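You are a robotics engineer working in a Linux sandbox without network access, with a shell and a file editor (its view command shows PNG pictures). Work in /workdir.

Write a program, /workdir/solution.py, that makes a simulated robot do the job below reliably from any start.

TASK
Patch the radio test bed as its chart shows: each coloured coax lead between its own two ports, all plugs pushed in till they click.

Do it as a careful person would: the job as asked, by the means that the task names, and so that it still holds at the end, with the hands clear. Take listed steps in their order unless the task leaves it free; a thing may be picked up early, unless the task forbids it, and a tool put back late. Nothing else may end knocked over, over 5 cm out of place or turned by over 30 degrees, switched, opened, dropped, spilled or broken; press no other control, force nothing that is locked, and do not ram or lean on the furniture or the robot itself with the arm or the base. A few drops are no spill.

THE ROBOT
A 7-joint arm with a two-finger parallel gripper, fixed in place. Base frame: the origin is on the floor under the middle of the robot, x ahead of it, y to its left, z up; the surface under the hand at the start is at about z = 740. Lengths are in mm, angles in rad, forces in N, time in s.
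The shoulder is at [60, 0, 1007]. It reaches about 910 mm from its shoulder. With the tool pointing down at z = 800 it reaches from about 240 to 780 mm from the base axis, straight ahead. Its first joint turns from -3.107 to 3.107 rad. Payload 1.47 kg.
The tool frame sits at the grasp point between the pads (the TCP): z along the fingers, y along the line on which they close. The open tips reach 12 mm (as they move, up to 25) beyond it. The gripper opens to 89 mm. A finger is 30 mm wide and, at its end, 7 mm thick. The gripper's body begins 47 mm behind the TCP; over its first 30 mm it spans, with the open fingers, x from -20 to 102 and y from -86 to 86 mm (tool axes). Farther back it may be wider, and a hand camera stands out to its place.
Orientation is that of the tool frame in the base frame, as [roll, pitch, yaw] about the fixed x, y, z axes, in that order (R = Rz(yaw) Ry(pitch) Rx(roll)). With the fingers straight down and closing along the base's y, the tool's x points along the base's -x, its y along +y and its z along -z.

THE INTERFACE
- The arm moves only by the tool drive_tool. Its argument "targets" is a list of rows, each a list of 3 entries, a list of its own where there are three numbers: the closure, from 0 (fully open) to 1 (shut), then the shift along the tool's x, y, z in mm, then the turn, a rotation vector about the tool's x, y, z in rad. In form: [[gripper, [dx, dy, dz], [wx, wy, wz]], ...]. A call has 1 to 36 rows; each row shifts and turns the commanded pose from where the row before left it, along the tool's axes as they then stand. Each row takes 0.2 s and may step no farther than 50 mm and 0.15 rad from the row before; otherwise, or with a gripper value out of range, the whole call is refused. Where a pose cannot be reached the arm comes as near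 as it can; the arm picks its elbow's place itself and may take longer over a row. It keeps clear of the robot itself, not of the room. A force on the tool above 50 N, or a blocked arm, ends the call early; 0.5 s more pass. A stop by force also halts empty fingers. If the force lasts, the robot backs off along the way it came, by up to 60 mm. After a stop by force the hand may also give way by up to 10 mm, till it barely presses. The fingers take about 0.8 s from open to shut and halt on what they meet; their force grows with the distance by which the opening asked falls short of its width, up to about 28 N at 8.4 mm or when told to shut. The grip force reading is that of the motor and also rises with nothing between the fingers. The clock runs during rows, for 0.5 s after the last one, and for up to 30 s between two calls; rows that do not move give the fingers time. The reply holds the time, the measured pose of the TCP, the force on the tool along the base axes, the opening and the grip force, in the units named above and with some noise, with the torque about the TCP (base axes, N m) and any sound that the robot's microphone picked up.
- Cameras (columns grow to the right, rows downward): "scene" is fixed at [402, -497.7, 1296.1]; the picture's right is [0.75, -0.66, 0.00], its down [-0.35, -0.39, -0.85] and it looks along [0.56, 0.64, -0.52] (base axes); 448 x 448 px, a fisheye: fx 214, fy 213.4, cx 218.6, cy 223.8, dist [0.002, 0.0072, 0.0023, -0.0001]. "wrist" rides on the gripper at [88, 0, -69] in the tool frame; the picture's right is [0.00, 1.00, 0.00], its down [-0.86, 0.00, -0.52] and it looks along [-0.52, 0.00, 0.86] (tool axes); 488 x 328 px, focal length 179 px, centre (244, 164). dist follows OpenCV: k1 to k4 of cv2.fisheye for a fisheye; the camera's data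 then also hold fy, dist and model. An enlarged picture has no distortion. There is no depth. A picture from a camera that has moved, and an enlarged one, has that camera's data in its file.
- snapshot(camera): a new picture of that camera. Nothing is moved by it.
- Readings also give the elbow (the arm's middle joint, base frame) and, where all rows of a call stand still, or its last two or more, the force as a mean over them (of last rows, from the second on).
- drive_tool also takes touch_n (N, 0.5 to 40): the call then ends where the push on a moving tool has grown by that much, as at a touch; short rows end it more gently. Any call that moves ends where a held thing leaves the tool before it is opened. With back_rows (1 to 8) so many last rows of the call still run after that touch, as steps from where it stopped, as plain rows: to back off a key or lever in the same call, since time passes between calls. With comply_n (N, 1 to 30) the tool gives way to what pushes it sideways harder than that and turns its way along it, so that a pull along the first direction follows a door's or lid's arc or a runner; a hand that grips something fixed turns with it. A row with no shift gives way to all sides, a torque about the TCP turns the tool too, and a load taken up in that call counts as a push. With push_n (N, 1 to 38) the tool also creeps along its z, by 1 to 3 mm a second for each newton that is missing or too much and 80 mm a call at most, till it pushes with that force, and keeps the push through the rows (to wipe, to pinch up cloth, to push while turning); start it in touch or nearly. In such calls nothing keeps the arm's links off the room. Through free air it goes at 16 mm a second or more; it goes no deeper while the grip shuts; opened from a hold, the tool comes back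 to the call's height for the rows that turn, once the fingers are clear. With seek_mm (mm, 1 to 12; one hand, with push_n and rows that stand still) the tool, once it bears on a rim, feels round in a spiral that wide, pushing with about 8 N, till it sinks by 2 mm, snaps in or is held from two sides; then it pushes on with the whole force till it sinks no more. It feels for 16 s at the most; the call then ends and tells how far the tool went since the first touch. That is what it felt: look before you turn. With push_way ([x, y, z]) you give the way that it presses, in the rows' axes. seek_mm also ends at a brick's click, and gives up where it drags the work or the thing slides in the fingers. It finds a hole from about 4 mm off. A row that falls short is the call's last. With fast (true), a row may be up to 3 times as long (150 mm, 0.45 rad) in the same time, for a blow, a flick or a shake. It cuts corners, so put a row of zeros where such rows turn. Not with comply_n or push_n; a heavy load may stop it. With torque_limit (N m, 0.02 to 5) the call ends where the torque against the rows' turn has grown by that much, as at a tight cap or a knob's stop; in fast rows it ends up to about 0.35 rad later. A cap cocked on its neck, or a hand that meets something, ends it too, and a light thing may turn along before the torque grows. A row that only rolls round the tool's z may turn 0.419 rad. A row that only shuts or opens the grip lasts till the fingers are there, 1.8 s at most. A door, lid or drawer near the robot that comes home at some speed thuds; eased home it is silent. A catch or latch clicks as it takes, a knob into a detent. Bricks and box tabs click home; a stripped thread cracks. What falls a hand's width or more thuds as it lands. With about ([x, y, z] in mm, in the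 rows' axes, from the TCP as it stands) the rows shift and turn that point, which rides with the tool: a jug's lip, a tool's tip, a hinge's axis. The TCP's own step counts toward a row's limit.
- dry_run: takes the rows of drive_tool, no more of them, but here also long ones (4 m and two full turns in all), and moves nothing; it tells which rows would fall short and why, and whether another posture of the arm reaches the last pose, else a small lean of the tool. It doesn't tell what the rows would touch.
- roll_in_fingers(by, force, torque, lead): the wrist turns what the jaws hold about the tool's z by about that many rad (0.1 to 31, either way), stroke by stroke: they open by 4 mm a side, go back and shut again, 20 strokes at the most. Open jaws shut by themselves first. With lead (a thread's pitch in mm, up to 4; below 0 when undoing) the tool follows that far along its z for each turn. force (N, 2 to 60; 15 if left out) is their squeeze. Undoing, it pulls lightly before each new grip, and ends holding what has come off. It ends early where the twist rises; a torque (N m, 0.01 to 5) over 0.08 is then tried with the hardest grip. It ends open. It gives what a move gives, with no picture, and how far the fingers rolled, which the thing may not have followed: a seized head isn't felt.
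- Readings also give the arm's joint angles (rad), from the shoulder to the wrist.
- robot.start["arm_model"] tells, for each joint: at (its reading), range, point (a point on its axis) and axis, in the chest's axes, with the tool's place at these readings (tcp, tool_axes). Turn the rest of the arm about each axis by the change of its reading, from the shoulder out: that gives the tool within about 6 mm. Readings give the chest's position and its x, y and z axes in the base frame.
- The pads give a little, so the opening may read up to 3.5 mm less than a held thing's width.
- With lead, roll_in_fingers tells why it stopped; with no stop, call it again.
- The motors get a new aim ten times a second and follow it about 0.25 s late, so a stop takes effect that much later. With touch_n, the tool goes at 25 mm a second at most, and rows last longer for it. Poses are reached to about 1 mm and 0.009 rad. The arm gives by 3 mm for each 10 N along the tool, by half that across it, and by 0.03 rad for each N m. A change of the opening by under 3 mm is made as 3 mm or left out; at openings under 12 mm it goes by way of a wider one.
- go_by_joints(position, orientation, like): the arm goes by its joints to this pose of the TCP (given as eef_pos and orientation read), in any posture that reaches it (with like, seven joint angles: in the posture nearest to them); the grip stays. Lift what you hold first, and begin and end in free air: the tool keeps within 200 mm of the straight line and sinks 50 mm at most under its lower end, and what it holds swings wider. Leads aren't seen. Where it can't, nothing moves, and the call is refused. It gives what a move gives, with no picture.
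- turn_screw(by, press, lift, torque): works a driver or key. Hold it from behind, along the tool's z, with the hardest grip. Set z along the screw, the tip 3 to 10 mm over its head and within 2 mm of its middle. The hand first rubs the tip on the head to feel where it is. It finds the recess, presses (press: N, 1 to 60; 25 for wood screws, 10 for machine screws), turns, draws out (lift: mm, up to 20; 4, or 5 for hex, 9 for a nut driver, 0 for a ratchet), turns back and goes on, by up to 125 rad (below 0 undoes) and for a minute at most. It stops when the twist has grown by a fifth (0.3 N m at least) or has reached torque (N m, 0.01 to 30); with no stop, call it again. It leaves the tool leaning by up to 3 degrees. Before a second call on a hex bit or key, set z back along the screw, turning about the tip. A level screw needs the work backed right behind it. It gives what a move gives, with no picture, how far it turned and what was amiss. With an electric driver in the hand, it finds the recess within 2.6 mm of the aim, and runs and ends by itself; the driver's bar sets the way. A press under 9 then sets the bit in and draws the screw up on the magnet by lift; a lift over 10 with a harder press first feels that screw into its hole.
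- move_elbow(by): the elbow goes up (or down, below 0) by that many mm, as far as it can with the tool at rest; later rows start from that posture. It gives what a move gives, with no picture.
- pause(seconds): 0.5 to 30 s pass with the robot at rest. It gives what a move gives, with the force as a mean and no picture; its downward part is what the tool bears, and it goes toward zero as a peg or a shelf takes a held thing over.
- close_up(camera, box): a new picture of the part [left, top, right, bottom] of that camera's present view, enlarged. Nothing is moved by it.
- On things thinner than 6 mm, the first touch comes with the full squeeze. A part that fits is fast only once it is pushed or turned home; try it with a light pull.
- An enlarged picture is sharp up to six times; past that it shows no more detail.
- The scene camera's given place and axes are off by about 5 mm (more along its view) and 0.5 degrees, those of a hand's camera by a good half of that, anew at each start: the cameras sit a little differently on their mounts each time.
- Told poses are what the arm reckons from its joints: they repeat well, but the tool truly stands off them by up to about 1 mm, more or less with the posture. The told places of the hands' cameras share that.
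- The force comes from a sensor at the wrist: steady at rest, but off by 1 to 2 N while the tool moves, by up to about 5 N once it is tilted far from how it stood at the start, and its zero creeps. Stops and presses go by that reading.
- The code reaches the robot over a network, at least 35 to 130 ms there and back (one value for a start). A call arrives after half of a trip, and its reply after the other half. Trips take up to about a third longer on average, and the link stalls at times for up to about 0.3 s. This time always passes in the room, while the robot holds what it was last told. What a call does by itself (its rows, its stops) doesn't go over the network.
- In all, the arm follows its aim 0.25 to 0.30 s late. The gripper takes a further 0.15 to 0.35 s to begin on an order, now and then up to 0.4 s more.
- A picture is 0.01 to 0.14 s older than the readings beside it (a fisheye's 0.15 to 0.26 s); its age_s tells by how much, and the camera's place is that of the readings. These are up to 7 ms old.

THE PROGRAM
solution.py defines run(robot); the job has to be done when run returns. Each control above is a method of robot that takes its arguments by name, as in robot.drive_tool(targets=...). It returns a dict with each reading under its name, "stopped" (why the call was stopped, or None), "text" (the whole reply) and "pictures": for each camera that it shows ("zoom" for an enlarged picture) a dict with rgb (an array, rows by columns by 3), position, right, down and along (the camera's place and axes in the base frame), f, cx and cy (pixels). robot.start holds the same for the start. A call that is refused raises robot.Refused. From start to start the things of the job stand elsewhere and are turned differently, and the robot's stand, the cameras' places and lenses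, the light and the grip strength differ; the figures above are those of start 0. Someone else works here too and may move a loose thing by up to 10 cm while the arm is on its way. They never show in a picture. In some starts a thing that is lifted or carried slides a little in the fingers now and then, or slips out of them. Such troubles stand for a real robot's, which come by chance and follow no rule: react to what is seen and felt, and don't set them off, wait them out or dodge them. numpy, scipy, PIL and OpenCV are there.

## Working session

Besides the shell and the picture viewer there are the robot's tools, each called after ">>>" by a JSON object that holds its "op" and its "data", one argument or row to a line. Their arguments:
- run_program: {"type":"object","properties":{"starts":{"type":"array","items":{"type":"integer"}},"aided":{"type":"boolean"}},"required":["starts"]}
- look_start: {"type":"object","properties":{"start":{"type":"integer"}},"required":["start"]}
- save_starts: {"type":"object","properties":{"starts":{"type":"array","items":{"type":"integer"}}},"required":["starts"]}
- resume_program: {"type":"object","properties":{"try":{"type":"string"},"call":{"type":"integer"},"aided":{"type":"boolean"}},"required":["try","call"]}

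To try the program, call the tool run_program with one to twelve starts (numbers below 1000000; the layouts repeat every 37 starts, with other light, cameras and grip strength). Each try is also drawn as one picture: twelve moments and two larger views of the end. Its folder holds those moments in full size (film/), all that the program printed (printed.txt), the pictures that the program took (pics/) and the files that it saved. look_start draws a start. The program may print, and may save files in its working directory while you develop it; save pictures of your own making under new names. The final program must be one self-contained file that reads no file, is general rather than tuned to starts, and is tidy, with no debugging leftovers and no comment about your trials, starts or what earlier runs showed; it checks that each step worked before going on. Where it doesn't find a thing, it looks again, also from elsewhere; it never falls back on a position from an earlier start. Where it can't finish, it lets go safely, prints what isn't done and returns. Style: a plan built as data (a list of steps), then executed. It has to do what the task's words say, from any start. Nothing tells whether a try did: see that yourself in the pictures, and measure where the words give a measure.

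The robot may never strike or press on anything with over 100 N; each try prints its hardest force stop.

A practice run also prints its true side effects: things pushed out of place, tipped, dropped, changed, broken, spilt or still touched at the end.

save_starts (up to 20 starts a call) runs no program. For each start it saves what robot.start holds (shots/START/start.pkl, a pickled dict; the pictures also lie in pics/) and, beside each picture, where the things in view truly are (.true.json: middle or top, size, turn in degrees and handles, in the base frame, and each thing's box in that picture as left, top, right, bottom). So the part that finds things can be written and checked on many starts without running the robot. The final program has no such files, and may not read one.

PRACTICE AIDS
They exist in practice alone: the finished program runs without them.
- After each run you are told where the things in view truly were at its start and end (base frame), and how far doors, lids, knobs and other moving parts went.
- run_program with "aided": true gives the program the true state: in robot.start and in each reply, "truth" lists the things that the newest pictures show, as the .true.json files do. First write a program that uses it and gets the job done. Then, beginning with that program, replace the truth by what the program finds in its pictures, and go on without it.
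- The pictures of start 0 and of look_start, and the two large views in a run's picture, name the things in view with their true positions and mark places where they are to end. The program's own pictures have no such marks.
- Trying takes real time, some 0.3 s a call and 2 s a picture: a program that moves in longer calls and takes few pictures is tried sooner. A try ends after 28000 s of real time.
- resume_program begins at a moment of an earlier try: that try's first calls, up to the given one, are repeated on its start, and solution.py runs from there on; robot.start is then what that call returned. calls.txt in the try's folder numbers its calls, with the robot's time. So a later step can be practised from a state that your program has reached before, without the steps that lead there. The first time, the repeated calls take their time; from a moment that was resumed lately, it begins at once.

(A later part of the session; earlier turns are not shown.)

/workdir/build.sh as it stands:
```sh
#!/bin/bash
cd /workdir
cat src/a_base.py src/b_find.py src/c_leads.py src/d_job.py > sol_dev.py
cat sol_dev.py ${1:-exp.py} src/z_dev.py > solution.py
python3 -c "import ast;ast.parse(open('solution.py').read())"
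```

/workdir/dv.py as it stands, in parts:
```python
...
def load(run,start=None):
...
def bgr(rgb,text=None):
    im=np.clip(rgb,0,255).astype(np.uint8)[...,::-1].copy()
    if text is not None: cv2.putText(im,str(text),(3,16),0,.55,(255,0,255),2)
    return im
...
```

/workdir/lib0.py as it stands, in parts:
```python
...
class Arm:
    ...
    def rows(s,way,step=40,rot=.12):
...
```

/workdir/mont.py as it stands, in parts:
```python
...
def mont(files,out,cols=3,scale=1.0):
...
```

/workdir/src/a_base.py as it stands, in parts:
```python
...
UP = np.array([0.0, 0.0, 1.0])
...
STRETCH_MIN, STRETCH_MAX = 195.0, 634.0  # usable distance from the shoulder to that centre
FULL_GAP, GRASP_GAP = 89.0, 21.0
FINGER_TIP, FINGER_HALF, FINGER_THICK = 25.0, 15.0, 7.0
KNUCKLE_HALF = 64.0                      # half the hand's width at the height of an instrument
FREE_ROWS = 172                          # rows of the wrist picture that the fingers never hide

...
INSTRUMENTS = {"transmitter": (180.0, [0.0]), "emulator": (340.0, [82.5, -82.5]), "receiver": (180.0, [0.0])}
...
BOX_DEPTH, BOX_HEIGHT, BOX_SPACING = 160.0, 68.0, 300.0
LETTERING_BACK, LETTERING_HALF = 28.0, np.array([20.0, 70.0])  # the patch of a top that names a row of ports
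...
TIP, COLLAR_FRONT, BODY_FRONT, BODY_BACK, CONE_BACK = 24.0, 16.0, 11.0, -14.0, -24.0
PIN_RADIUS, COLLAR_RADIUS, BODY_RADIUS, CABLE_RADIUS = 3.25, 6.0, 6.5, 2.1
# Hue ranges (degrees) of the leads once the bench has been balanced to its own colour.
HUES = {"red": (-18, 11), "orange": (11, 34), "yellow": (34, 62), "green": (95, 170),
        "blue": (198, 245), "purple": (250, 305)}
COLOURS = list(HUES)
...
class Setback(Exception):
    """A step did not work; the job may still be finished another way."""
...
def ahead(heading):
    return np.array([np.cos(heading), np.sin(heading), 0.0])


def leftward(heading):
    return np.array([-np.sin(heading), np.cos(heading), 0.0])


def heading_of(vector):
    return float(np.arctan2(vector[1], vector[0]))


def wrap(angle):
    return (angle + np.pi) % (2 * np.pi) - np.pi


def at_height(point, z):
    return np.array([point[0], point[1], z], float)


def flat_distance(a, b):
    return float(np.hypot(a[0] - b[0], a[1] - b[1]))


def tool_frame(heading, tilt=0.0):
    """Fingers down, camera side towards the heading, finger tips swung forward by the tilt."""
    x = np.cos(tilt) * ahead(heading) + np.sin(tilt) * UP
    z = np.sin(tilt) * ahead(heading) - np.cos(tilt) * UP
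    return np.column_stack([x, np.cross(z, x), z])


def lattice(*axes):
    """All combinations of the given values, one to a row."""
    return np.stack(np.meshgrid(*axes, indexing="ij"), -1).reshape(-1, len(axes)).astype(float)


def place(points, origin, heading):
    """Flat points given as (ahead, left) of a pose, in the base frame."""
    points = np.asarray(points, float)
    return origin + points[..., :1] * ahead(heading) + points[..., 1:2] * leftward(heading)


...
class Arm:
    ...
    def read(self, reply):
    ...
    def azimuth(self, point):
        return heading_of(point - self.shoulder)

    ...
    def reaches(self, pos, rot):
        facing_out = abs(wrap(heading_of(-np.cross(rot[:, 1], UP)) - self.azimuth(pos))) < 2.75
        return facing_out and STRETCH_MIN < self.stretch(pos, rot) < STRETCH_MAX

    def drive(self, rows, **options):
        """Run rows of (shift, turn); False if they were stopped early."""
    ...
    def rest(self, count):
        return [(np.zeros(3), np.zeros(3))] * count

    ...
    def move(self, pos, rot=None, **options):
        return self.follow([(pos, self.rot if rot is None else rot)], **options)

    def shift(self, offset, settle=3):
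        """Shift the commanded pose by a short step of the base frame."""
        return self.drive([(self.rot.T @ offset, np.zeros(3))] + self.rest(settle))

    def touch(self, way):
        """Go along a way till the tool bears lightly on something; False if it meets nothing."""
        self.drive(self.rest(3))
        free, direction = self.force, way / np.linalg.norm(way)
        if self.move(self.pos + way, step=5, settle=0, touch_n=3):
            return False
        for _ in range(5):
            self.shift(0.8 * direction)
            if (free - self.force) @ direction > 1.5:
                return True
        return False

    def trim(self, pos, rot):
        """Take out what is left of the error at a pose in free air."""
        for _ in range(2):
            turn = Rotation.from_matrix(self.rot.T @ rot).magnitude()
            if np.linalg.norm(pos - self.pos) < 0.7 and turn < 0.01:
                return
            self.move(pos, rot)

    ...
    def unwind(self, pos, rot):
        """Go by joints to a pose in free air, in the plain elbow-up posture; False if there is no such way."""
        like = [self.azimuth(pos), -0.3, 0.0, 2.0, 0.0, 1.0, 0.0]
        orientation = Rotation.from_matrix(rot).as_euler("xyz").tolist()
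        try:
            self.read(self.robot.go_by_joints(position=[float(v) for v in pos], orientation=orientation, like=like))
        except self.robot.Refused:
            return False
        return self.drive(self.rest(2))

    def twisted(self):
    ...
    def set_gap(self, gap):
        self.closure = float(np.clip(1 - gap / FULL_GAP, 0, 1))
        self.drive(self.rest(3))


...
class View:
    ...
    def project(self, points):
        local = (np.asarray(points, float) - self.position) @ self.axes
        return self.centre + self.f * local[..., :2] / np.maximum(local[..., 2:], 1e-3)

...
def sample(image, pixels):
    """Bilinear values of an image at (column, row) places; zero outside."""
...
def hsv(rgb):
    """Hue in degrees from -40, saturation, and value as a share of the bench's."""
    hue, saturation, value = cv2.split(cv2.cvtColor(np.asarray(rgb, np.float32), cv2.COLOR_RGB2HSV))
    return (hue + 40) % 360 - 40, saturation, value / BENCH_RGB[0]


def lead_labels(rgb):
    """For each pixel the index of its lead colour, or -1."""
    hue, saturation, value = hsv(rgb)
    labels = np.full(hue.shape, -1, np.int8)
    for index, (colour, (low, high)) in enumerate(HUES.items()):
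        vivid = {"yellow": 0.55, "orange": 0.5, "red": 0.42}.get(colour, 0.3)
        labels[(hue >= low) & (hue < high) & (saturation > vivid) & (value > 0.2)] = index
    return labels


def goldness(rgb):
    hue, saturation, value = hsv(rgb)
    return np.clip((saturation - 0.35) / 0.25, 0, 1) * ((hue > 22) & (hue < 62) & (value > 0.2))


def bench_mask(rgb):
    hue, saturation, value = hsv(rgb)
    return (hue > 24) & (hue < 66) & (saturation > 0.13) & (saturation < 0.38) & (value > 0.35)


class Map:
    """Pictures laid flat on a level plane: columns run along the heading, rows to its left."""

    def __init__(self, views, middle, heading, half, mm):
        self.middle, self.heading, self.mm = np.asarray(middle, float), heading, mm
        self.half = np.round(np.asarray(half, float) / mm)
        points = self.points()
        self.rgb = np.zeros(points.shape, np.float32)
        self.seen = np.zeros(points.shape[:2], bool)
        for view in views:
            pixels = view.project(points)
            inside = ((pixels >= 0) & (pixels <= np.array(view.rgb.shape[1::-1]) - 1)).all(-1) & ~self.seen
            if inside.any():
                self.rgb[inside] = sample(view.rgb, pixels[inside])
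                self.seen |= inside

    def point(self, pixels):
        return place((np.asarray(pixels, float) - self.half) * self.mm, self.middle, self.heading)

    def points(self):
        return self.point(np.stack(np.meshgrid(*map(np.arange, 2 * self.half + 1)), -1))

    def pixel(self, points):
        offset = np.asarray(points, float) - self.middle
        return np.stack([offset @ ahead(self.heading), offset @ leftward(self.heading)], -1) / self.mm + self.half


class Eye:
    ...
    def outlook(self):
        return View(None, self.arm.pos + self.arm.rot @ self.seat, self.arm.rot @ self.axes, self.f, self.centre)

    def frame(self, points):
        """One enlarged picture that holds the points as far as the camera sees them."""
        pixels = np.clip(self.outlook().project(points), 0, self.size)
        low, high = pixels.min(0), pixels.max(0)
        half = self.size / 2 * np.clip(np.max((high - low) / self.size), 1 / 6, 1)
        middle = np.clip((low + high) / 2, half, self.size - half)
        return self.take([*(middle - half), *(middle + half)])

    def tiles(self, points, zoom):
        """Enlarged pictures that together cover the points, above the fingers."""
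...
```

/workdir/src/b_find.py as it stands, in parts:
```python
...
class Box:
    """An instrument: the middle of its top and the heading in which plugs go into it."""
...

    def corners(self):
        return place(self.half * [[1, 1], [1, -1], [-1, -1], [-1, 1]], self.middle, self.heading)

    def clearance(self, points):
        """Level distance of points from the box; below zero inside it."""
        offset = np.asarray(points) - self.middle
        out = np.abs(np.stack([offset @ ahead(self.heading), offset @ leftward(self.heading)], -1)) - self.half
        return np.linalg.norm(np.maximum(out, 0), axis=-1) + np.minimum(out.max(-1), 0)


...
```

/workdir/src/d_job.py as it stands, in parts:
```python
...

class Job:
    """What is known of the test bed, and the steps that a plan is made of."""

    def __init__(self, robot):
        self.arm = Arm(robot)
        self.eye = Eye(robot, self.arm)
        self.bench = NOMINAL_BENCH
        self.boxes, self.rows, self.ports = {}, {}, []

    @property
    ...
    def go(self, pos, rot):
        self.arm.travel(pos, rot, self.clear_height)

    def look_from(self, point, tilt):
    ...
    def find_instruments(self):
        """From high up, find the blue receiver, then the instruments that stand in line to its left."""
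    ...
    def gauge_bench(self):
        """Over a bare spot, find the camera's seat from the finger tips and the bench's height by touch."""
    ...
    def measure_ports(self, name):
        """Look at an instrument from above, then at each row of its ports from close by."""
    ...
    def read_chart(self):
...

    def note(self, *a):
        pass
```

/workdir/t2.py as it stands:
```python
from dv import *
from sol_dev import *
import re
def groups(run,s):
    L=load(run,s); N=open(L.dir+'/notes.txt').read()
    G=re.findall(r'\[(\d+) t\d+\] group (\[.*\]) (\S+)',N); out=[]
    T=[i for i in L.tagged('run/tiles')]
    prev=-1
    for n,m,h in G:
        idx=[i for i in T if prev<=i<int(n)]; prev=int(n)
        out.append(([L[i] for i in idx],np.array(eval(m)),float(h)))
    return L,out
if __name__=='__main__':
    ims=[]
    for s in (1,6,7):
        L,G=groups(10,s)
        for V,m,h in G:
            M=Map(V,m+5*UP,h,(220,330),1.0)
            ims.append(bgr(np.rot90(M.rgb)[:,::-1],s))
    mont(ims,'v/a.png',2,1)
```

View /workdir/v/a.png

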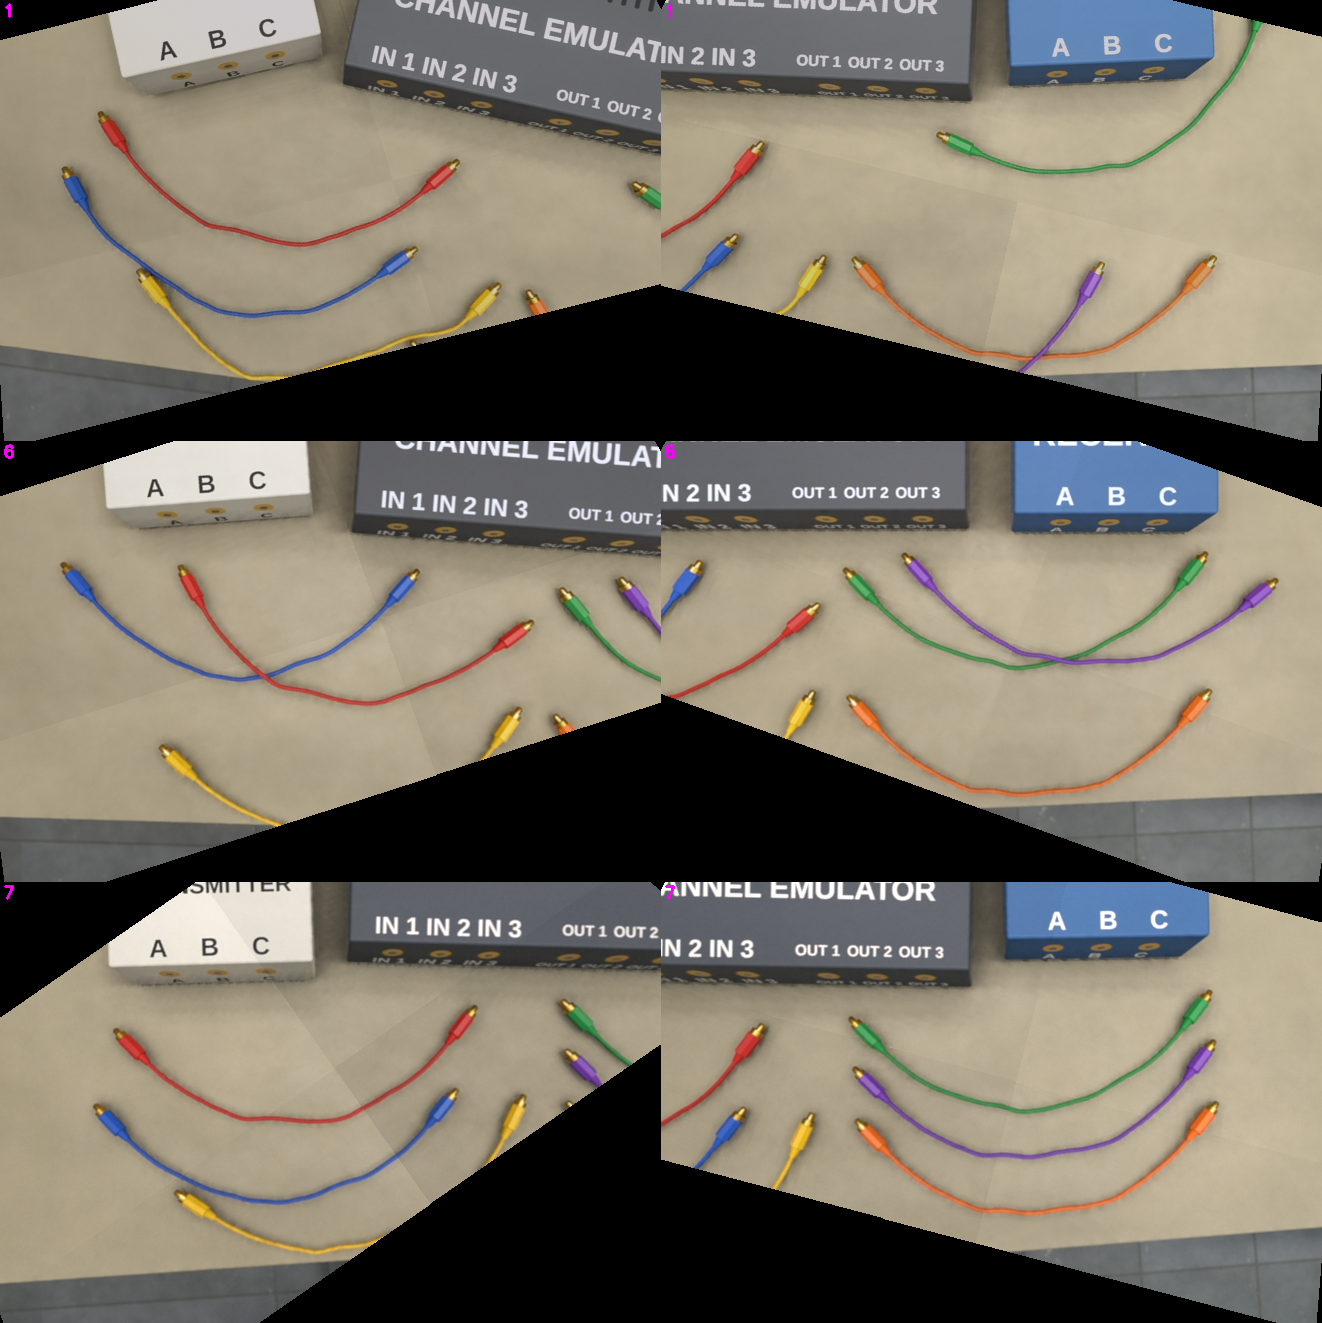

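```bash
cd /workdir && cat > t3.py <<'EOF'
from t2 import *
import json
ims=[]
PAL=np.array([[255,0,0],[255,128,0],[255,255,0],[0,200,0],[0,0,255],[160,0,255],[60,60,60]])
for s in (1,6,7):
    L,G=groups(10,s)
    for V,m,h in G:
        M=Map(V,m+5*UP,h,(220,330),1.0)
        lab=lead_labels(M.rgb); hh,ss,vv=hsv(M.rgb)
        for c in range(6):
            k=cv2.erode((lab==c).astype(np.uint8),np.ones((7,7)))>0
            k[:,330:]=0
            if k.sum()>40: print(s,COLOURS[c],*[np.percentile(x[k],[5,50,95]).round(2) for x in (hh,ss,vv)])
        b=bench_mask(M.rgb); print(s,'bench',*[np.percentile(x[b],[1,50,99]).round(2) for x in (hh,ss,vv)])
        if s!=6: ims.append(bgr(np.rot90(np.where((lab<0)[...,None]&b[...,None],200,PAL[lab]))[:,::-1],s))
mont(ims,'v/a.png',2,1)
EOF
python3 t3.py
```

```text
1 red [2.42 2.83 3.55] [0.54 0.72 0.82] [0.95 1.08 1.18]
1 yellow [45.49 46.57 48.7 ] [0.7  0.8  0.89] [1.11 1.16 1.18]
1 green [130.15 131.53 133.32] [0.46 0.54 0.65] [0.76 0.84 0.92]
1 blue [219.7  220.7  223.39] [0.48 0.67 0.75] [0.84 0.95 1.13]
1 bench [38.36 40.97 43.48] [0.14 0.21 0.25] [0.55 0.92 1.01]
1 red [2.19 2.52 2.93] [0.67 0.72 0.74] [1.11 1.14 1.18]
1 orange [24.43 26.63 30.46] [0.52 0.67 0.85] [1.14 1.18 1.18]
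1 green [129.6  130.17 132.36] [0.41 0.43 0.62] [0.82 1.   1.03]
1 blue [219.95 220.84 221.39] [0.63 0.64 0.73] [0.94 1.06 1.08]
1 purple [270.61 271.61 274.73] [0.41 0.43 0.6 ] [0.91 1.17 1.19]
1 bench [37.1  41.27 43.8 ] [0.19 0.21 0.25] [0.52 1.04 1.14]
6 red [1.51 2.29 3.3 ] [0.56 0.67 0.79] [1.07 1.2  1.27]
6 yellow [44.63 45.2  46.62] [0.62 0.81 0.93] [1.14 1.28 1.38]
6 green [128.94 130.35 132.48] [0.45 0.56 0.67] [0.75 0.84 0.97]
6 blue [220.51 221.6  224.12] [0.52 0.71 0.76] [0.95 1.07 1.18]
6 purple [270.75 271.83 272.34] [0.51 0.61 0.62] [0.94 0.96 1.15]
6 bench [36.5  40.4  43.47] [0.14 0.21 0.25] [0.54 0.97 1.07]
6 red [1.68 2.19 3.08] [0.62 0.65 0.75] [1.13 1.25 1.27]
6 orange [20.83 21.81 23.96] [0.62 0.72 0.9 ] [1.23 1.36 1.41]
6 yellow [46.1  46.57 47.29] [0.66 0.71 0.85] [1.32 1.38 1.41]
6 green [129.67 130.65 132.24] [0.45 0.47 0.65] [0.76 0.99 1.01]
6 blue [221.22 221.69 222.06] [0.64 0.66 0.71] [1.12 1.14 1.17]
6 purple [270.54 271.14 273.72] [0.47 0.49 0.63] [0.89 1.17 1.19]
6 bench [34.15 40.14 43.06] [0.18 0.2  0.26] [0.57 1.04 1.12]
7 red [0.91 1.52 2.31] [0.58 0.7  0.79] [1.03 1.17 1.2 ]
7 yellow [42.96 43.76 45.01] [0.66 0.77 0.9 ] [1.11 1.28 1.4 ]
7 green [132.4  134.18 135.85] [0.49 0.63 0.71] [0.7  0.77 0.89]
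7 blue [219.89 221.49 223.56] [0.52 0.68 0.77] [0.91 1.06 1.13]
7 purple [270.85 271.35 271.99] [0.47 0.54 0.65] [0.83 0.95 1.06]
7 bench [36.68 40.43 44.17] [0.15 0.21 0.25] [0.49 0.97 1.08]
7 red [1.11 1.71 2.14] [0.69 0.75 0.77] [1.09 1.13 1.19]
7 orange [19.08 20.22 22.28] [0.67 0.72 0.89] [1.23 1.43 1.56]
7 yellow [43.68 44.31 45.26] [0.71 0.76 0.86] [1.3  1.39 1.44]
7 green [132.09 133.09 135.47] [0.46 0.49 0.7 ] [0.78 0.95 1.02]
7 blue [219.65 220.78 221.77] [0.66 0.71 0.77] [1.   1.07 1.12]
7 purple [270.05 270.87 271.6 ] [0.45 0.47 0.64] [0.91 1.1  1.19]
7 bench [34.   40.61 44.39] [0.17 0.2  0.26] [0.48 1.02 1.13]
```

View /workdir/v/a.png

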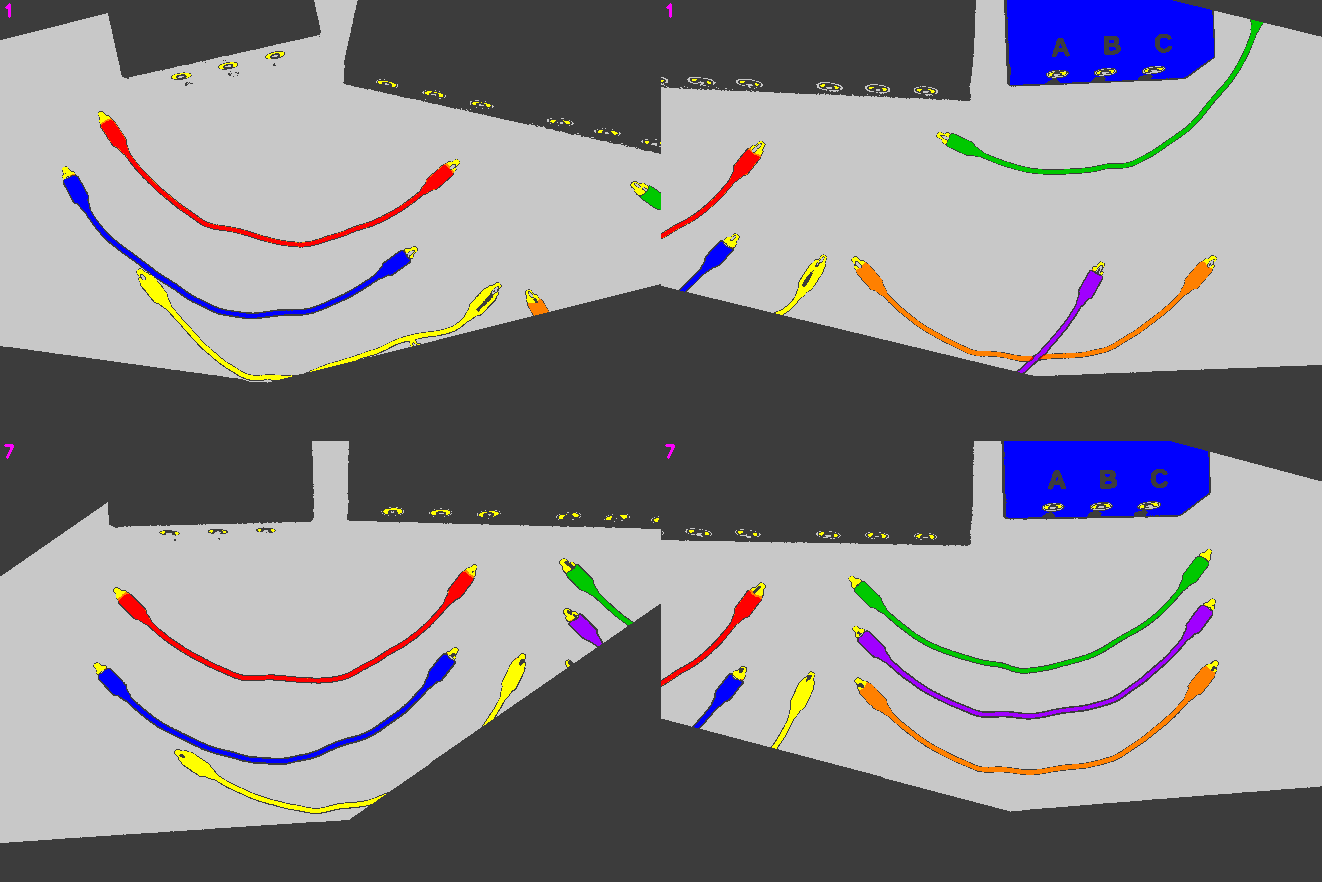

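```bash
cd /workdir && cat > src/c_leads.py <<'EOF'


# ---------------------------------------------------------------- finding the leads

@dataclass
class Plug:
    colour: str
    middle: np.ndarray
    heading: float

    def at(self, along, side=0.0):
        return place([along, side], self.middle, self.heading)

    def hull(self, margin=0.0):
        corners = place(lattice([CONE_BACK - margin, TIP + margin], [-BODY_RADIUS - margin, BODY_RADIUS + margin]),
                        self.middle, self.heading)
        return np.concatenate([corners - (BODY_RADIUS + margin) * UP, corners + (BODY_RADIUS + margin) * UP])


def plug_radius(along):
    return np.interp(along, [CONE_BACK, BODY_BACK, BODY_FRONT, COLLAR_FRONT, COLLAR_FRONT + 0.1, TIP, TIP + 0.1],
                     [CABLE_RADIUS, BODY_RADIUS, BODY_RADIUS, COLLAR_RADIUS, PIN_RADIUS, PIN_RADIUS, -1.0])


class LeadMap(Map):
    """A map at the height of the plugs' axes, with each lead's colour marked."""

    def __init__(self, *arguments):
        super().__init__(*arguments)
        self.labels = lead_labels(self.rgb)

    def mask(self, colour):
        return (self.labels == COLOURS.index(colour)).astype(np.uint8)

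    def plugs(self, colour):
        """The plugs of one colour, the best match first."""
        size = int(5 / self.mm) | 1
        own = cv2.morphologyEx(self.mask(colour), cv2.MORPH_CLOSE, np.ones((size, size)))
        thickness = cv2.distanceTransform(own, cv2.DIST_L2, 5) * self.mm
        count, _, _, centres = cv2.connectedComponentsWithStats((thickness > 4.0).astype(np.uint8))
        metal = (self.labels == COLOURS.index("yellow")) | (goldness(self.rgb) > 0.3)
        image = cv2.GaussianBlur(np.dstack([self.mask(colour), metal]).astype(np.float32), (0, 0), 0.7 / self.mm)
        found = []
        for score, plug in sorted((self.fit(image, colour, self.point(centre)) for centre in centres[1:count][:24]),
                                  key=lambda match: -match[0]):
            if score > 0.5 and all(flat_distance(plug.middle, other.middle) > 10 for other in found):
                found.append(plug)
        return found

    def fit(self, image, colour, near):
        """Lay a plug's shape, coloured body and gold tip, on the map near a point."""
        shape = lattice(np.arange(CONE_BACK - 12, TIP + 7) + 0.5, np.arange(-10, 11))
        inside, front = np.abs(shape[:, 1]) < plug_radius(shape[:, 0]), shape[:, 0] > BODY_FRONT
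        if colour == "yellow":
            weights = np.column_stack([0.0 * inside, 2.0 * inside - 1])
        else:
            weights = np.column_stack([2.0 * (inside & ~front) - 1, np.where(inside, front, -0.5 * front)])

        def scores(poses):
            cos, sin = np.cos(poses[:, 2:]), np.sin(poses[:, 2:])
            along, side = shape[:, 0] + poses[:, :1], shape[:, 1] + poses[:, 1:2]
            points = near + np.stack([cos * along - sin * side, sin * along + cos * side, 0 * side], -1)
            return (sample(image, self.pixel(points)) * weights).sum((1, 2)) / inside.sum()

        poses = lattice(np.arange(-9, 10, 3), [0], np.arange(0, 2 * np.pi, 0.12))
        pose = poses[np.argmax(scores(poses))]
        for step in (1.0, 0.4, 0.15):
            poses = pose + lattice(*[np.arange(-2, 3)] * 3) * [step, step, step / 25]
            pose = poses[np.argmax(scores(poses))]
        return scores(pose[None])[0], Plug(colour, place(pose[:2], near, pose[2]), float(wrap(pose[2])))

    def clutter(self, origin, heading, along, side):
        """Area (mm2) that leads cover in a strip on either side of a line."""
        sides = np.arange(*side, 0.5)
        points = place(lattice(np.arange(*along, 0.5), np.r_[-sides, sides]), origin, heading)
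        return float(sample(self.labels >= 0, self.pixel(points)).sum()) / 4

    def trace(self, plug, length):
        """Points and headings along a plug's cable, 3 mm apart, as far as it can be followed."""
        own = cv2.GaussianBlur(self.mask(plug.colour).astype(np.float32), (0, 0), 1.2 / self.mm)
        point, heading, path, lost = plug.at(CONE_BACK), plug.heading, [], 0
        while len(path) < length / 3 and lost < 7:
            turns = heading + np.linspace(-0.45, 0.45, 19)
            behind = np.array([[point - step * ahead(turn) for step in (3, 6, 9, 12)] for turn in turns])
            strength = sample(own, self.pixel(behind)).mean(1) - 0.15 * np.abs(turns - heading)
            lost = 0 if strength.max() > 0.35 else lost + 1
            heading = heading if lost else turns[np.argmax(strength)]
            point = point - 3 * ahead(heading)
            path.append((point, float(heading)))
        return path[:len(path) - lost]
EOF
python3 - <<'EOF'
s=open('/workdir/src/a_base.py').read()
s=s.replace('"orange": (11, 34), "yellow": (34, 62)','"orange": (11, 35), "yellow": (35, 62)').replace('{"yellow": 0.55, "orange": 0.5,','{"yellow": 0.48, "orange": 0.46,')
s=s.replace('''    def __init__(self, views, middle, heading, half, mm):
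''','''    def __init__(self, views, middle, heading, half, mm, screens=()):
''')
s=s.replace('''            pixels = view.project(points)
            inside = ((pixels >= 0) & (pixels <= np.array(view.rgb.shape[1::-1]) - 1)).all(-1) & ~self.seen
''','''            pixels, free = view.project(points), np.ones(view.rgb.shape[:2], np.uint8)
            for corners in screens:
                cv2.fillConvexPoly(free, cv2.convexHull(np.clip(view.project(corners), -2e4, 2e4).astype(np.int32)), 0)
            inside = (sample(free, pixels) > 0.99) & ~self.seen
''')
s=s.replace('''    """Pictures laid flat on a level plane: columns run along the heading, rows to its left."""''','''    """Pictures laid flat on a level plane: columns run along the heading, rows to its left.

    What lies behind a screen, given by the corners of a convex thing, is left out."""''')
open('/workdir/src/a_base.py','w').write(s)
s=open('/workdir/src/b_find.py').read()
s=s.replace('''    def corners(self):
        return place(self.half * [[1, 1], [1, -1], [-1, -1], [-1, 1]], self.middle, self.heading)
''','''    def hull(self, margin=0.0):
        corners = place((self.half + margin) * lattice([-1, 1], [-1, 1]), self.middle, self.heading)
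        return np.concatenate([corners + margin * UP, corners - BOX_HEIGHT * UP])
''')
open('/workdir/src/b_find.py','w').write(s)
EOF
./build.sh; cat > t3.py <<'EOF'
from t2 import *
import time,re
from numpy import array
for s in (1,6,7):
    L,G=groups(10,s)
    boxes=eval([l for l in open(L.dir+'/notes.txt') if 'Box(' in l][-1].split('] ',1)[1])
    T=json_truth=None
    import json
    tr=[t for f in ('scene','wrist') for t in json.load(open(f'shots/{s}/pics/000_{f}.true.json'))['things'] if 'plug' in t['name']]
    for V,m,h in G:
        t0=time.time()
        M=LeadMap(V,at_height(m,746.5),h,(220,330),1.0,[b.hull(3) for b in boxes.values()])
        out=[]
        for c in COLOURS:
            for p in M.plugs(c):
                k=[t for t in tr if c in t['name'] and flat_distance(t['centre'],p.middle)<20]
                e=(p.middle-k[0]['centre']) if k else None
                out.append(c[0]+(' %.1f %.1f %.0f'%(e@ahead(p.heading),e@leftward(p.heading),np.degrees(wrap(p.heading-np.radians(k[0]['yaw']+90)))) if k else ' ?')+' c%d t%d'%(M.clutter(p.middle,p.heading,(-22,11),(9,18)),len(M.trace(p,400))*3))
        print(s,'%.1fs'%(time.time()-t0),' | '.join(out))
EOF
python3 t3.py
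```

```text
1 0.8s r 0.2 -3.1 1 c0 t372 | r 2.8 -0.4 -0 c0 t372 | y -1.6 -3.3 1 c97 t144 | y 2.4 -0.7 -1 c0 t156 | b 0.5 -3.4 0 c0 t369 | b 3.3 -0.1 -1 c0 t369
1 0.6s r 1.0 -2.3 -0 c0 t87 | o -0.9 -2.2 1 c0 t372 | o 1.8 -0.1 -1 c0 t372 | y 2.0 -2.3 -1 c0 t24 | g -1.6 -0.5 0 c0 t348 | b 2.0 -2.0 -1 c0 t24 | p ? c0 t87
6 0.7s r 0.6 -0.3 1 c0 t372 | r -0.2 1.2 -1 c0 t372 | y -0.6 -1.7 0 c0 t93 | y -0.7 1.7 -1 c0 t12 | g 0.5 1.7 1 c0 t87 | b 1.4 0.1 1 c0 t375 | b 0.8 1.0 0 c0 t372 | p ? c0 t18
6 0.7s r -0.1 -0.8 -0 c0 t123 | o 0.6 -0.9 1 c0 t372 | o 1.7 1.5 -0 c0 t372 | y 0.8 -1.1 -1 c0 t3 | g 0.2 0.0 0 c0 t372 | g 1.7 1.2 -0 c0 t372 | b 0.7 -1.5 0 c0 t18 | p ? c0 t375 | p ? c0 t372
7 0.7s r -3.2 0.9 -0 c0 t372 | r -0.0 2.4 1 c0 t372 | y -1.0 1.9 1 c9 t171 | y -3.6 2.6 -0 c0 t27 | g 1.5 5.6 1 c0 t42 | b -0.1 2.1 0 c0 t369 | b -2.7 0.8 -0 c0 t369 | p ? c0 t0
7 0.8s r -3.6 0.8 -0 c0 t93 | o 2.5 3.0 1 c0 t369 | o -2.4 5.2 0 c0 t372 | y -3.0 1.7 -0 c0 t33 | g 2.5 3.6 1 c0 t369 | g -2.6 4.9 -0 c0 t372 | b -3.6 0.6 -0 c0 t24 | p ? c0 t369 | p ? c0 t372
```

```bash
cd /workdir && python3 - <<'EOF'
s=open('src/d_job.py').read()
s=s.replace('''    def note(self, *a):
        pass
''','''    def note(self, *a):
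        pass

    # ------------------------------------------------------------ looking for plugs

    def seat_of(self, port):
        """The pose of a plug that is home in a port."""
        row = self.rows[port.row]
        return Plug(port.colour, place([-COLLAR_FRONT, port.side], row.middle, row.heading), row.heading)

    def seated(self):
        return [self.seat_of(port) for port in self.ports if port.plugged]

    def mate(self, port):
        return next(other for other in self.ports if other.colour == port.colour and other is not port)

    def lead_map(self, views, middle, heading, half, mm):
        screens = [box.hull(3) for box in self.boxes.values()] + [plug.hull(3) for plug in self.seated()]
        return LeadMap(views, at_height(middle, self.bench + BODY_RADIUS), heading, half, mm, screens)

    def survey(self, middle):
        """Map the leads round a point from high above."""
        self.look_from(at_height(middle, self.bench + 590), 0.15)
        heading = self.arm.azimuth(middle)
        below = at_height(self.eye.outlook().position, self.bench)
        views = self.eye.tiles(place(lattice([-200, 200], [-380, 380]), below, heading), 3.7)
        return self.lead_map(views, below, heading, (250, 460), 1.0)

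    def loose_plugs(self, port):
        """The plugs of a port's lead that lie on the bench, from left to right, and the map they are on."""
        ends = [self.seat_of(port), self.seat_of(self.mate(port))]
        heading = heading_of(ahead(ends[0].heading) + ahead(ends[1].heading))
        middle = (ends[0].middle + ends[1].middle) / 2
        wanted, found = 2 - self.mate(port).plugged, []
        for offset in [(-110, 0), (-170, 160), (-170, -160), (-20, 200), (-20, -200), (-260, 0), (-130, 450), (-130, -450)]:
            for plug in self.survey(place(offset, middle, heading)).plugs(port.colour):
                if all(flat_distance(plug.middle, other.middle) > 18 for other in found):
                    found.append(plug)
            if len(found) >= wanted:
                break
        if not found:
            raise Setback(f"no loose {port.colour} plug was found")
        return sorted(found[:wanted], key=lambda plug: -plug.middle @ leftward(heading))

    def close_look(self, plug):
        """Measure a plug anew from straight above; gives it and the map round it."""
        above = at_height(plug.middle, self.bench + 215)
        for tilt in TILTS:
            rot = tool_frame(plug.heading, tilt)
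            if self.arm.reaches(above - rot @ self.eye.seat, rot):
                self.go(above - rot @ self.eye.seat, rot)
                break
        else:
            self.look_from(above + 40 * UP, 0.3)
        view = self.eye.frame(place(lattice([-50, 38], [-50, 50]), plug.middle, plug.heading))
        flat = self.lead_map([view], plug.middle, plug.heading, (70, 70), 0.5)
        for seen in flat.plugs(plug.colour):
            if flat_distance(seen.middle, plug.middle) < 18:
                return seen, flat
        raise Setback(f"the {plug.colour} plug is no longer where it was seen")

    # ------------------------------------------------------------ taking a plug

    def hand_fits(self, pos, heading, tilt):
        """Whether the hand, let down to the bench there, stays off the instruments and the seated plugs."""
        back = -FINGER_HALF - 6 - 90 * max(np.sin(tilt), 0)
        hand = place(lattice(np.linspace(back, FINGER_HALF + 6, 6), np.linspace(-1, 1, 13) * KNUCKLE_HALF), pos, heading)
        fingers = place(lattice(np.linspace(back / 2, FINGER_HALF, 4), np.linspace(-32, 32, 9)), pos, heading)
        return (all(box.clearance(hand).min() > 4 for box in self.boxes.values()) and
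                all(np.linalg.norm((fingers - plug.at(along))[:, :2], axis=1).min() > 12
                    for plug in self.seated() for along in (-30, -15, 0, 15)))

    def choose_grip(self, plug, port):
        """The least tilted grip with which the arm gets to both the plug and its port, or None."""
        seat = self.seat_of(port)
        for grip in map(Grip, TILTS):
            places = [grip.pose(replace(end, middle=end.middle + lift * UP)) for end in (plug, seat) for lift in (0, 60)]
            if all(self.arm.reaches(*pose) for pose in places) and self.hand_fits(places[0][0], plug.heading, grip.tilt):
                return grip
        return None

    def pinch(self, pos, rot, floor):
        """Let the open fingers down to the bench and shut them just over it; gives how far over it they are."""
        arm = self.arm
        self.go(at_height(pos, max(self.clear_height, pos[2])), rot)
        arm.trim(at_height(pos, arm.pos[2]), rot)
        if not arm.touch((floor - 4 - arm.pos[2]) * UP):
            raise Setback("the fingers did not reach the bench")
        touched = arm.pos[2]
        self.note('touch', touched - floor, arm.pos - pos)
        if touched > floor + 3:
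            raise Setback("the fingers came down on something")
        arm.shift((FINGER_LIFT + 0.7) * UP, settle=1)
        arm.set_gap(0)
        return arm.pos[2] - touched

    def pick(self, plug, grip):
        pos, rot = grip.pose(plug)
        lift = self.pinch(pos, rot, self.bench + grip.depth)
        self.note('picked', self.arm.gap, lift)
        if abs(self.arm.gap - 2 * BODY_RADIUS) > 1.6:
            raise Setback(f"the fingers did not close on the {plug.colour} plug")
        return replace(grip, lift=lift)

    def held_view(self, grip):
        plug = grip.held(self.arm.pos, self.arm.rot)
        return self.eye.frame(plug.hull(6))

    # ------------------------------------------------------------ plugging in

    def carry(self, port, grip):
        """Take the held plug along the front of the instruments to just over its port."""
        arm, seat = self.arm, self.seat_of(port)
        goal, rot = grip.pose(replace(seat, middle=seat.at(COLLAR_FRONT - TIP - STAND_OFF)))
        goal = at_height(goal, self.clear_height)
        arm.move(at_height(arm.pos, self.clear_height), step=25, settle=0)
        self.note('lifted', arm.force)
        behind = (arm.pos - goal) @ ahead(seat.heading)
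        if behind > 15:
            arm.move(arm.pos - behind * ahead(seat.heading), settle=0)
        self.go(goal, rot)
        self.note('carried', arm.force, arm.gap)
        arm.trim(goal, rot)

    def check_row(self, port):
        """Correct a row's place by the lettering above it, now under the camera."""
        row, mm, slack = self.rows[port.row], 0.5, 8.0
        patch = place([LETTERING_BACK, 0], at_height(row.middle, self.top), row.heading)
        half = np.array([LETTERING_HALF[0], 36.0])
        side = float(np.clip(port.side, half[1] - LETTERING_HALF[1], LETTERING_HALF[1] - half[1]))
        middle = place([0, side], patch, row.heading)
        view = self.eye.frame(place((half + slack) * lattice([-1, 1], [-1, 1]), middle, row.heading))
        first = int(round((side - half[1] + LETTERING_HALF[1]) / mm))
        known = row.lettering[first:first + int(2 * half[1] / mm) + 1]
        match = cv2.matchTemplate(Map([view], middle, row.heading, half + slack, mm).rgb.mean(2), known, cv2.TM_CCOEFF_NORMED)
        _, quality, _, peak = cv2.minMaxLoc(cv2.resize(match, None, fx=5, fy=5, interpolation=cv2.INTER_CUBIC))
        offset = (np.array(peak) - 2) / 5 * mm - slack
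        self.note('lettering', quality, offset)
        if quality < 0.75:
            raise Setback(f"the {row.box} is not where it was measured")
        row.middle = place(offset, row.middle, row.heading)

    def push_home(self, axis):
        """Push the held plug on in short steps, easing off side loads, till it clicks."""
        arm = self.arm
        free, start = arm.force, arm.pos
        load = np.zeros(3)
        for _ in range(24):
            side_load = load - (load @ axis) * axis
            arm.shift(2.5 * axis + np.clip(0.2 * side_load, -1, 1), settle=2)
            load = arm.force - free
            self.note('push', (arm.pos - start) @ axis, -load @ axis, load @ np.cross(UP, axis), load[2], arm.heard)
            if "snap" in arm.heard or "click" in arm.heard:
                return True
            if arm.stopped or -load @ axis > PUSH_LIMIT:
                break
        return False

    def unload(self, free):
        """Give way till nothing pushes on the hand."""
        for _ in range(8):
            load = self.arm.force - free
            if np.linalg.norm(load) < 2.0:
                return
            self.arm.shift(0.3 * load * min(1.0, 25 / np.linalg.norm(load)), settle=2)

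    def insert(self, port, grip):
        arm = self.arm
        self.check_row(port)
        self.held_view(grip)
        seat = self.seat_of(port)
        axis = ahead(seat.heading)
        before, rot = grip.pose(replace(seat, middle=seat.at(COLLAR_FRONT - TIP - STAND_OFF)))
        if not arm.move(before, rot, step=10, settle=0, touch_n=6):
            raise Setback(f"the plug met something on its way down to {port.name}")
        arm.move(before + (STAND_OFF - 3) * axis, rot, settle=2)
        self.note('aim error', rot.T @ (arm.pos - before - (STAND_OFF - 3) * axis))
        free = arm.force
        port.plugged = self.push_home(axis)
        self.unload(free)
        self.note('depth', (arm.pos - grip.pose(seat)[0]) @ axis, arm.force - free)
        if not port.plugged:
            arm.move(before, rot)
            raise Setback(f"the {port.colour} plug did not click into {port.name}")

    def let_go(self):
        self.arm.set_gap(GRASP_GAP)
        if self.arm.pos[2] < self.clear_height:
            self.arm.move(at_height(self.arm.pos, self.clear_height), step=20, settle=0)

    def connect(self, port):
        plugs = self.loose_plugs(port)
        plug = plugs[0] if self.ports.index(port) < self.ports.index(self.mate(port)) else plugs[-1]
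        plug, flat = self.close_look(plug)
        grip = self.choose_grip(plug, port)
        clutter = flat.clutter(plug.middle, plug.heading, (-23, 12), (8.5, 18.5))
        self.note(port.name, plug.colour, plug.middle, plug.heading, grip, clutter)
        if grip is None or clutter > 12:
            raise Setback(f"the {port.colour} plug cannot be taken where it lies")
        grip = self.pick(plug, grip)
        self.held_view(grip)
        self.carry(port, grip)
        self.insert(port, grip)
        self.let_go()
''')
s=s.replace('''class Job:
''','''@dataclass
class Grip:
    """How a plug sits between the fingers: their tilt, and how far over its underside they end."""
    tilt: float
    lift: float = FINGER_LIFT

    @property
    def depth(self):
        """From the TCP down to the fingers' lowest corner."""
        return FINGER_TIP * np.cos(self.tilt) + FINGER_HALF * abs(np.sin(self.tilt))

    def offset(self, heading):
        """From the plug's middle to the TCP; the fingers end short of the collar."""
        front = FINGER_TIP * np.sin(self.tilt) + FINGER_HALF * np.cos(self.tilt)
        return (9 + 6 * max(self.tilt, 0) - front) * ahead(heading) + (self.depth + self.lift - BODY_RADIUS) * UP

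    def pose(self, plug):
        return plug.middle + self.offset(plug.heading), tool_frame(plug.heading, self.tilt)

    def held(self, pos, rot):
        heading = heading_of(np.cross(UP, rot[:, 1]))
        return Plug("", pos - self.offset(heading), heading)


class Job:
''')
open('src/d_job.py','w').write(s)
s=open('src/a_base.py').read()
s=s.replace('''FREE_ROWS = 172 ''','''FINGER_LIFT = 1.5                        # how far over the bench the fingers shut
TILTS = (0.0, 0.15, 0.3, 0.45)           # leans of the hand that lengthen its reach
STAND_OFF, PUSH_LIMIT = 10.0, 40.0       # from pin to panel while a plug is let down; the hardest push
FREE_ROWS = 172 ''')
s=s.replace("FULL_GAP, GRASP_GAP = 89.0, 21.0","FULL_GAP, GRASP_GAP = 89.0, 20.0")
s=s.replace('''        self.drive(self.rest(3))
        free, direction''','''        self.drive(self.rest(2))
        free, direction''')
open('src/a_base.py','w').write(s)
EOF
cat > exp.py <<'EOF'

def run(robot):
    job=Job(robot); arm=job.arm; eye=job.eye
    job.find_instruments()
    job.gauge_bench(); note('bench',job.bench,'seat',eye.seat,eye.seat-eye.told_seat)
    for n in INSTRUMENTS: job.measure_ports(n)
    job.read_chart(); note([p.colour for p in job.ports])
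    for c in ('red','blue','yellow','green','purple','orange'):
        for p in job.ports:
            if p.colour==c:
                try: job.connect(p)
                except Setback as e:
                    note('SETBACK',e); job.let_go()
    print([p.name for p in job.ports if not p.plugged])
EOF
sed -i 's/                self.note(found)\n//' src/d_job.py; sed -i '/self.note(found)/d' src/d_job.py; ./build.sh
```

```text
(no output)
```

>>> {"op": "run_program", "data": {
  "starts": [7]
}}

```text
start 7: the program ran to its end; ended at 526 s after 436 calls; force stops 0; side effects: none; picture: runs/011_start7/film.png
truly, at the start (base frame, mm): red coax lead middle [155.0, 473.0, 743.0]; red coax plug middle [81.0, 634.0, 746.0], turned -4.0 degrees; red coax plug middle [316.0, 400.0, 746.0], turned -86.0 degrees; yellow coax lead middle [109.0, 339.0, 743.0]; yellow coax plug middle [4.0, 482.0, 746.0], turned 8.0 degrees; yellow coax plug middle [282.0, 300.0, 746.0], turned -74.0 degrees; blue coax lead middle [81.0, 437.0, 743.0]; blue coax plug middle [11.0, 599.0, 746.0], turned -5.0 degrees; blue coax plug middle [241.0, 360.0, 746.0], turned -87.0 degrees; green coax lead middle [473.0, 155.0, 743.0]; green coax plug middle [400.0, 316.0, 746.0], turned -4.0 degrees; green coax plug middle [634.0, 81.0, 746.0], turned -86.0 degrees; orange coax lead middle [394.0, 82.0, 743.0]; orange coax plug middle [326.0, 245.0, 746.0], turned -6.0 degrees; orange coax plug middle [554.0, 4.0, 746.0], turned -88.0 degrees; purple coax lead middle [438.0, 119.0, 743.0]
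truly, at the end (base frame, mm): red coax lead middle [180.0, 484.0, 764.0]; red coax plug middle [150.0, 628.0, 779.0], turned -45.0 degrees; red coax plug middle [330.0, 451.0, 780.0], turned -52.0 degrees; yellow coax lead middle [170.0, 474.0, 763.0]; yellow coax plug middle [180.0, 595.0, 780.0], turned -47.0 degrees; yellow coax plug middle [302.0, 486.0, 780.0], turned -50.0 degrees; blue coax lead middle [218.0, 428.0, 761.0]; blue coax plug middle [210.0, 562.0, 779.0], turned -47.0 degrees; blue coax plug middle [359.0, 417.0, 780.0], turned -50.0 degrees; green coax lead middle [446.0, 177.0, 753.0]; green coax plug middle [401.0, 318.0, 746.0], turned -22.0 degrees; green coax plug middle [593.0, 183.0, 780.0], turned -48.0 degrees; orange coax lead middle [454.0, 132.0, 757.0]; orange coax plug middle [325.0, 245.0, 747.0], turned 13.0 degrees; orange coax plug middle [624.0, 150.0, 780.0], turned -48.0 degrees; purple coax lead middle [416.0, 172.0, 753.0]
['OUT 1', 'OUT 2', 'OUT 3']
```

```bash
cd /workdir && cut -c1-130 runs/011_start7/notes.txt | awk 'NR<50'; grep -v "push\|lifted\|aim e" runs/011_start7/notes.txt | cut -c1-150 | awk 'NR>24'
```

```text
[5 t29] bench 739.600 seat [87.44, 2.64, -67.08] [1.04, 2.59, 4.02]
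[8 t34] transmitter [189.44, 605.61, 779.6] 0.752 1.000
[12 t42] emulator [340.3, 461.37, 779.6] 0.694 1.000
[15 t45] emulator [445.97, 334.91, 779.6] 0.694 1.000
[19 t52] receiver [603.47, 194.79, 779.6] 0.729 1.000
[24 t59] ['red', 'yellow', 'blue', 'yellow', 'red', 'blue', 'green', 'orange', 'purple', 'purple', 'green', 'orange']
[31 t66] transmitter A red [79.41, 633.26, 746.1] 1.510 Grip(tilt=0.0, lift=1.5) 0.000
[31 t75] touch -0.300 [0.35, 0.13, -1.8]
[31 t78] picked 12.700 1.200
[32 t79] lifted [0.0, -0.3, -0.4]
[32 t82] carried [0.16, 0.09, -0.11] 12.700
[33 t83] lettering 0.967 [0.7, 0.7]
[34 t87] aim error [0.38, 0.13, -0.4]
[34 t88] push 1.837 0.240 -0.242 -0.150 
[34 t90] push 4.429 1.159 -1.737 -0.060 
[34 t91] push 5.418 4.879 -4.090 0.440 
[34 t92] push 6.266 6.594 -4.006 0.930 
[34 t93] push 7.119 8.617 -3.593 1.680 
[34 t94] push 9.093 9.764 -3.795 2.000 
[34 t96] push 11.082 9.752 -2.888 1.900 snap
[34 t103] depth 0.251 [-1.04, -0.45, -0.06]
[41 t114] IN 2 red [314.43, 400.72, 746.1] -0.067 Grip(tilt=0.15, lift=1.5) 0.000
[41 t124] touch -0.161 [-0.68, -0.5, -1.66]
[41 t127] picked 12.700 1.000
[42 t129] lifted [0.3, -0.4, -0.3]
[42 t131] carried [0.18, -0.22, -0.08] 12.700
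[43 t131] lettering 0.989 [0.5, -0.3]
[44 t135] aim error [-0.31, -0.48, -0.19]
[44 t136] push 2.446 0.248 -1.251 0.170 
[44 t138] push 3.573 3.119 -2.231 1.600 
[44 t139] push 4.482 6.929 -2.650 3.630 
[44 t140] push 5.058 10.641 -2.514 3.930 
[44 t141] push 5.993 13.098 -2.355 3.780 
[44 t143] push 6.556 15.933 -2.650 4.710 
[44 t144] push 7.337 19.029 -1.868 4.190 
[44 t145] push 10.679 15.774 -1.052 1.560 snap
[44 t155] depth -1.154 [-0.8, 0.08, -0.09]
[51 t166] transmitter C blue [9.32, 598.34, 746.1] 1.480 Grip(tilt=0.0, lift=1.5) 0.000
[51 t175] touch -0.200 [-0.88, 0.24, -1.7]
[51 t178] picked 12.700 1.100
[52 t180] lifted [0.2, 0.0, -0.2]
[52 t183] carried [0.49, -0.38, -0.15] 12.700
[53 t183] lettering 0.971 [-0.5, -2.1]
[54 t187] aim error [1.37, 0.76, 0.2]
[54 t188] push 1.701 0.021 0.212 -0.380 
[54 t189] push 2.935 1.548 1.434 -0.140 
[54 t190] push 4.353 5.350 0.238 1.820 
[54 t192] push 4.918 8.363 -0.613 1.790 
[54 t193] push 5.976 11.533 -1.441 2.770 
[61 t213] IN 3 blue [241.47, 361.04, 746.1] 0.434 Grip(tilt=0.0, lift=1.5) 0.000
[61 t223] touch 0.100 [-0.23, 0.19, -1.4]
[61 t226] picked 12.700 1.100
[62 t229] carried [0.85, 0.39, -0.46] 12.700
[63 t232] lettering 0.995 [0.0, -1.2]
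[64 t251] depth 0.234 [1.26, -1.12, 0.45]
[71 t262] transmitter B yellow [2.59, 480.05, 746.1] 1.720 Grip(tilt=0.0, lift=1.5) 0.000
[71 t270] touch 0.200 [0.32, -0.51, -1.3]
[71 t273] picked 12.700 1.000
[72 t277] carried [0.61, 0.08, -0.38] 12.700
[73 t279] lettering 0.965 [0.2, 1.1]
[74 t302] depth -0.489 [-1.6, -0.21, -0.23]
[81 t313] IN 1 yellow [280.59, 299.97, 746.1] -0.403 Grip(tilt=0.0, lift=1.5) 0.000
[81 t322] touch 0.300 [0.73, 0.37, -1.2]
[81 t324] picked 12.700 1.100
[82 t329] carried [0.43, 0.39, -0.15] 12.700
[83 t330] lettering 0.977 [0.2, 2.1]
[84 t350] depth -0.959 [-1.34, 0.18, -0.24]
[91 t366] OUT 1 green [397.67, 315.09, 746.1] 1.510 None 0.000
[91 t366] SETBACK the green plug cannot be taken where it lies
[98 t375] receiver B green [632.36, 83.34, 746.1] 0.064 Grip(tilt=0.3, lift=1.5) 0.000
[98 t384] touch -0.416 [0.44, -0.04, -1.92]
[98 t387] picked 12.700 1.100
[99 t391] carried [0.43, -0.05, 0.08] 12.700
[100 t392] lettering 0.993 [0.3, -0.6]
[101 t414] depth -1.697 [0.32, 0.4, 0.85]
[108 t424] OUT 3 purple [362.33, 280.35, 746.1] 1.510 Grip(tilt=0.0, lift=1.5) 31.671
[108 t424] SETBACK the purple plug cannot be taken where it lies
[115 t433] receiver A purple [597.29, 47.99, 746.1] 0.070 Grip(tilt=0.0, lift=1.5) 0.000
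[115 t441] touch -0.100 [0.1, -0.57, -1.6]
[115 t444] picked 12.700 0.900
[116 t448] carried [0.65, -0.52, 0.0] 12.700
[117 t448] lettering 0.978 [0.0, 1.1]
[118 t467] depth -0.459 [-0.89, -1.01, -0.78]
[125 t477] OUT 2 orange [323.98, 244.94, 746.1] 1.474 Grip(tilt=0.0, lift=1.5) 108.309
[125 t477] SETBACK the orange plug cannot be taken where it lies
[132 t485] receiver C orange [551.92, 5.91, 746.1] 0.034 Grip(tilt=0.0, lift=1.5) 0.000
[132 t495] touch -0.200 [-0.33, 0.29, -1.7]
[132 t498] picked 12.700 1.000
[133 t502] carried [0.88, -0.26, -0.26] 13.300
[134 t503] lettering 0.993 [-0.3, -1.7]
[135 t523] depth -0.562 [-0.4, -0.64, -0.38]
[135 t526] real time 446.384
```

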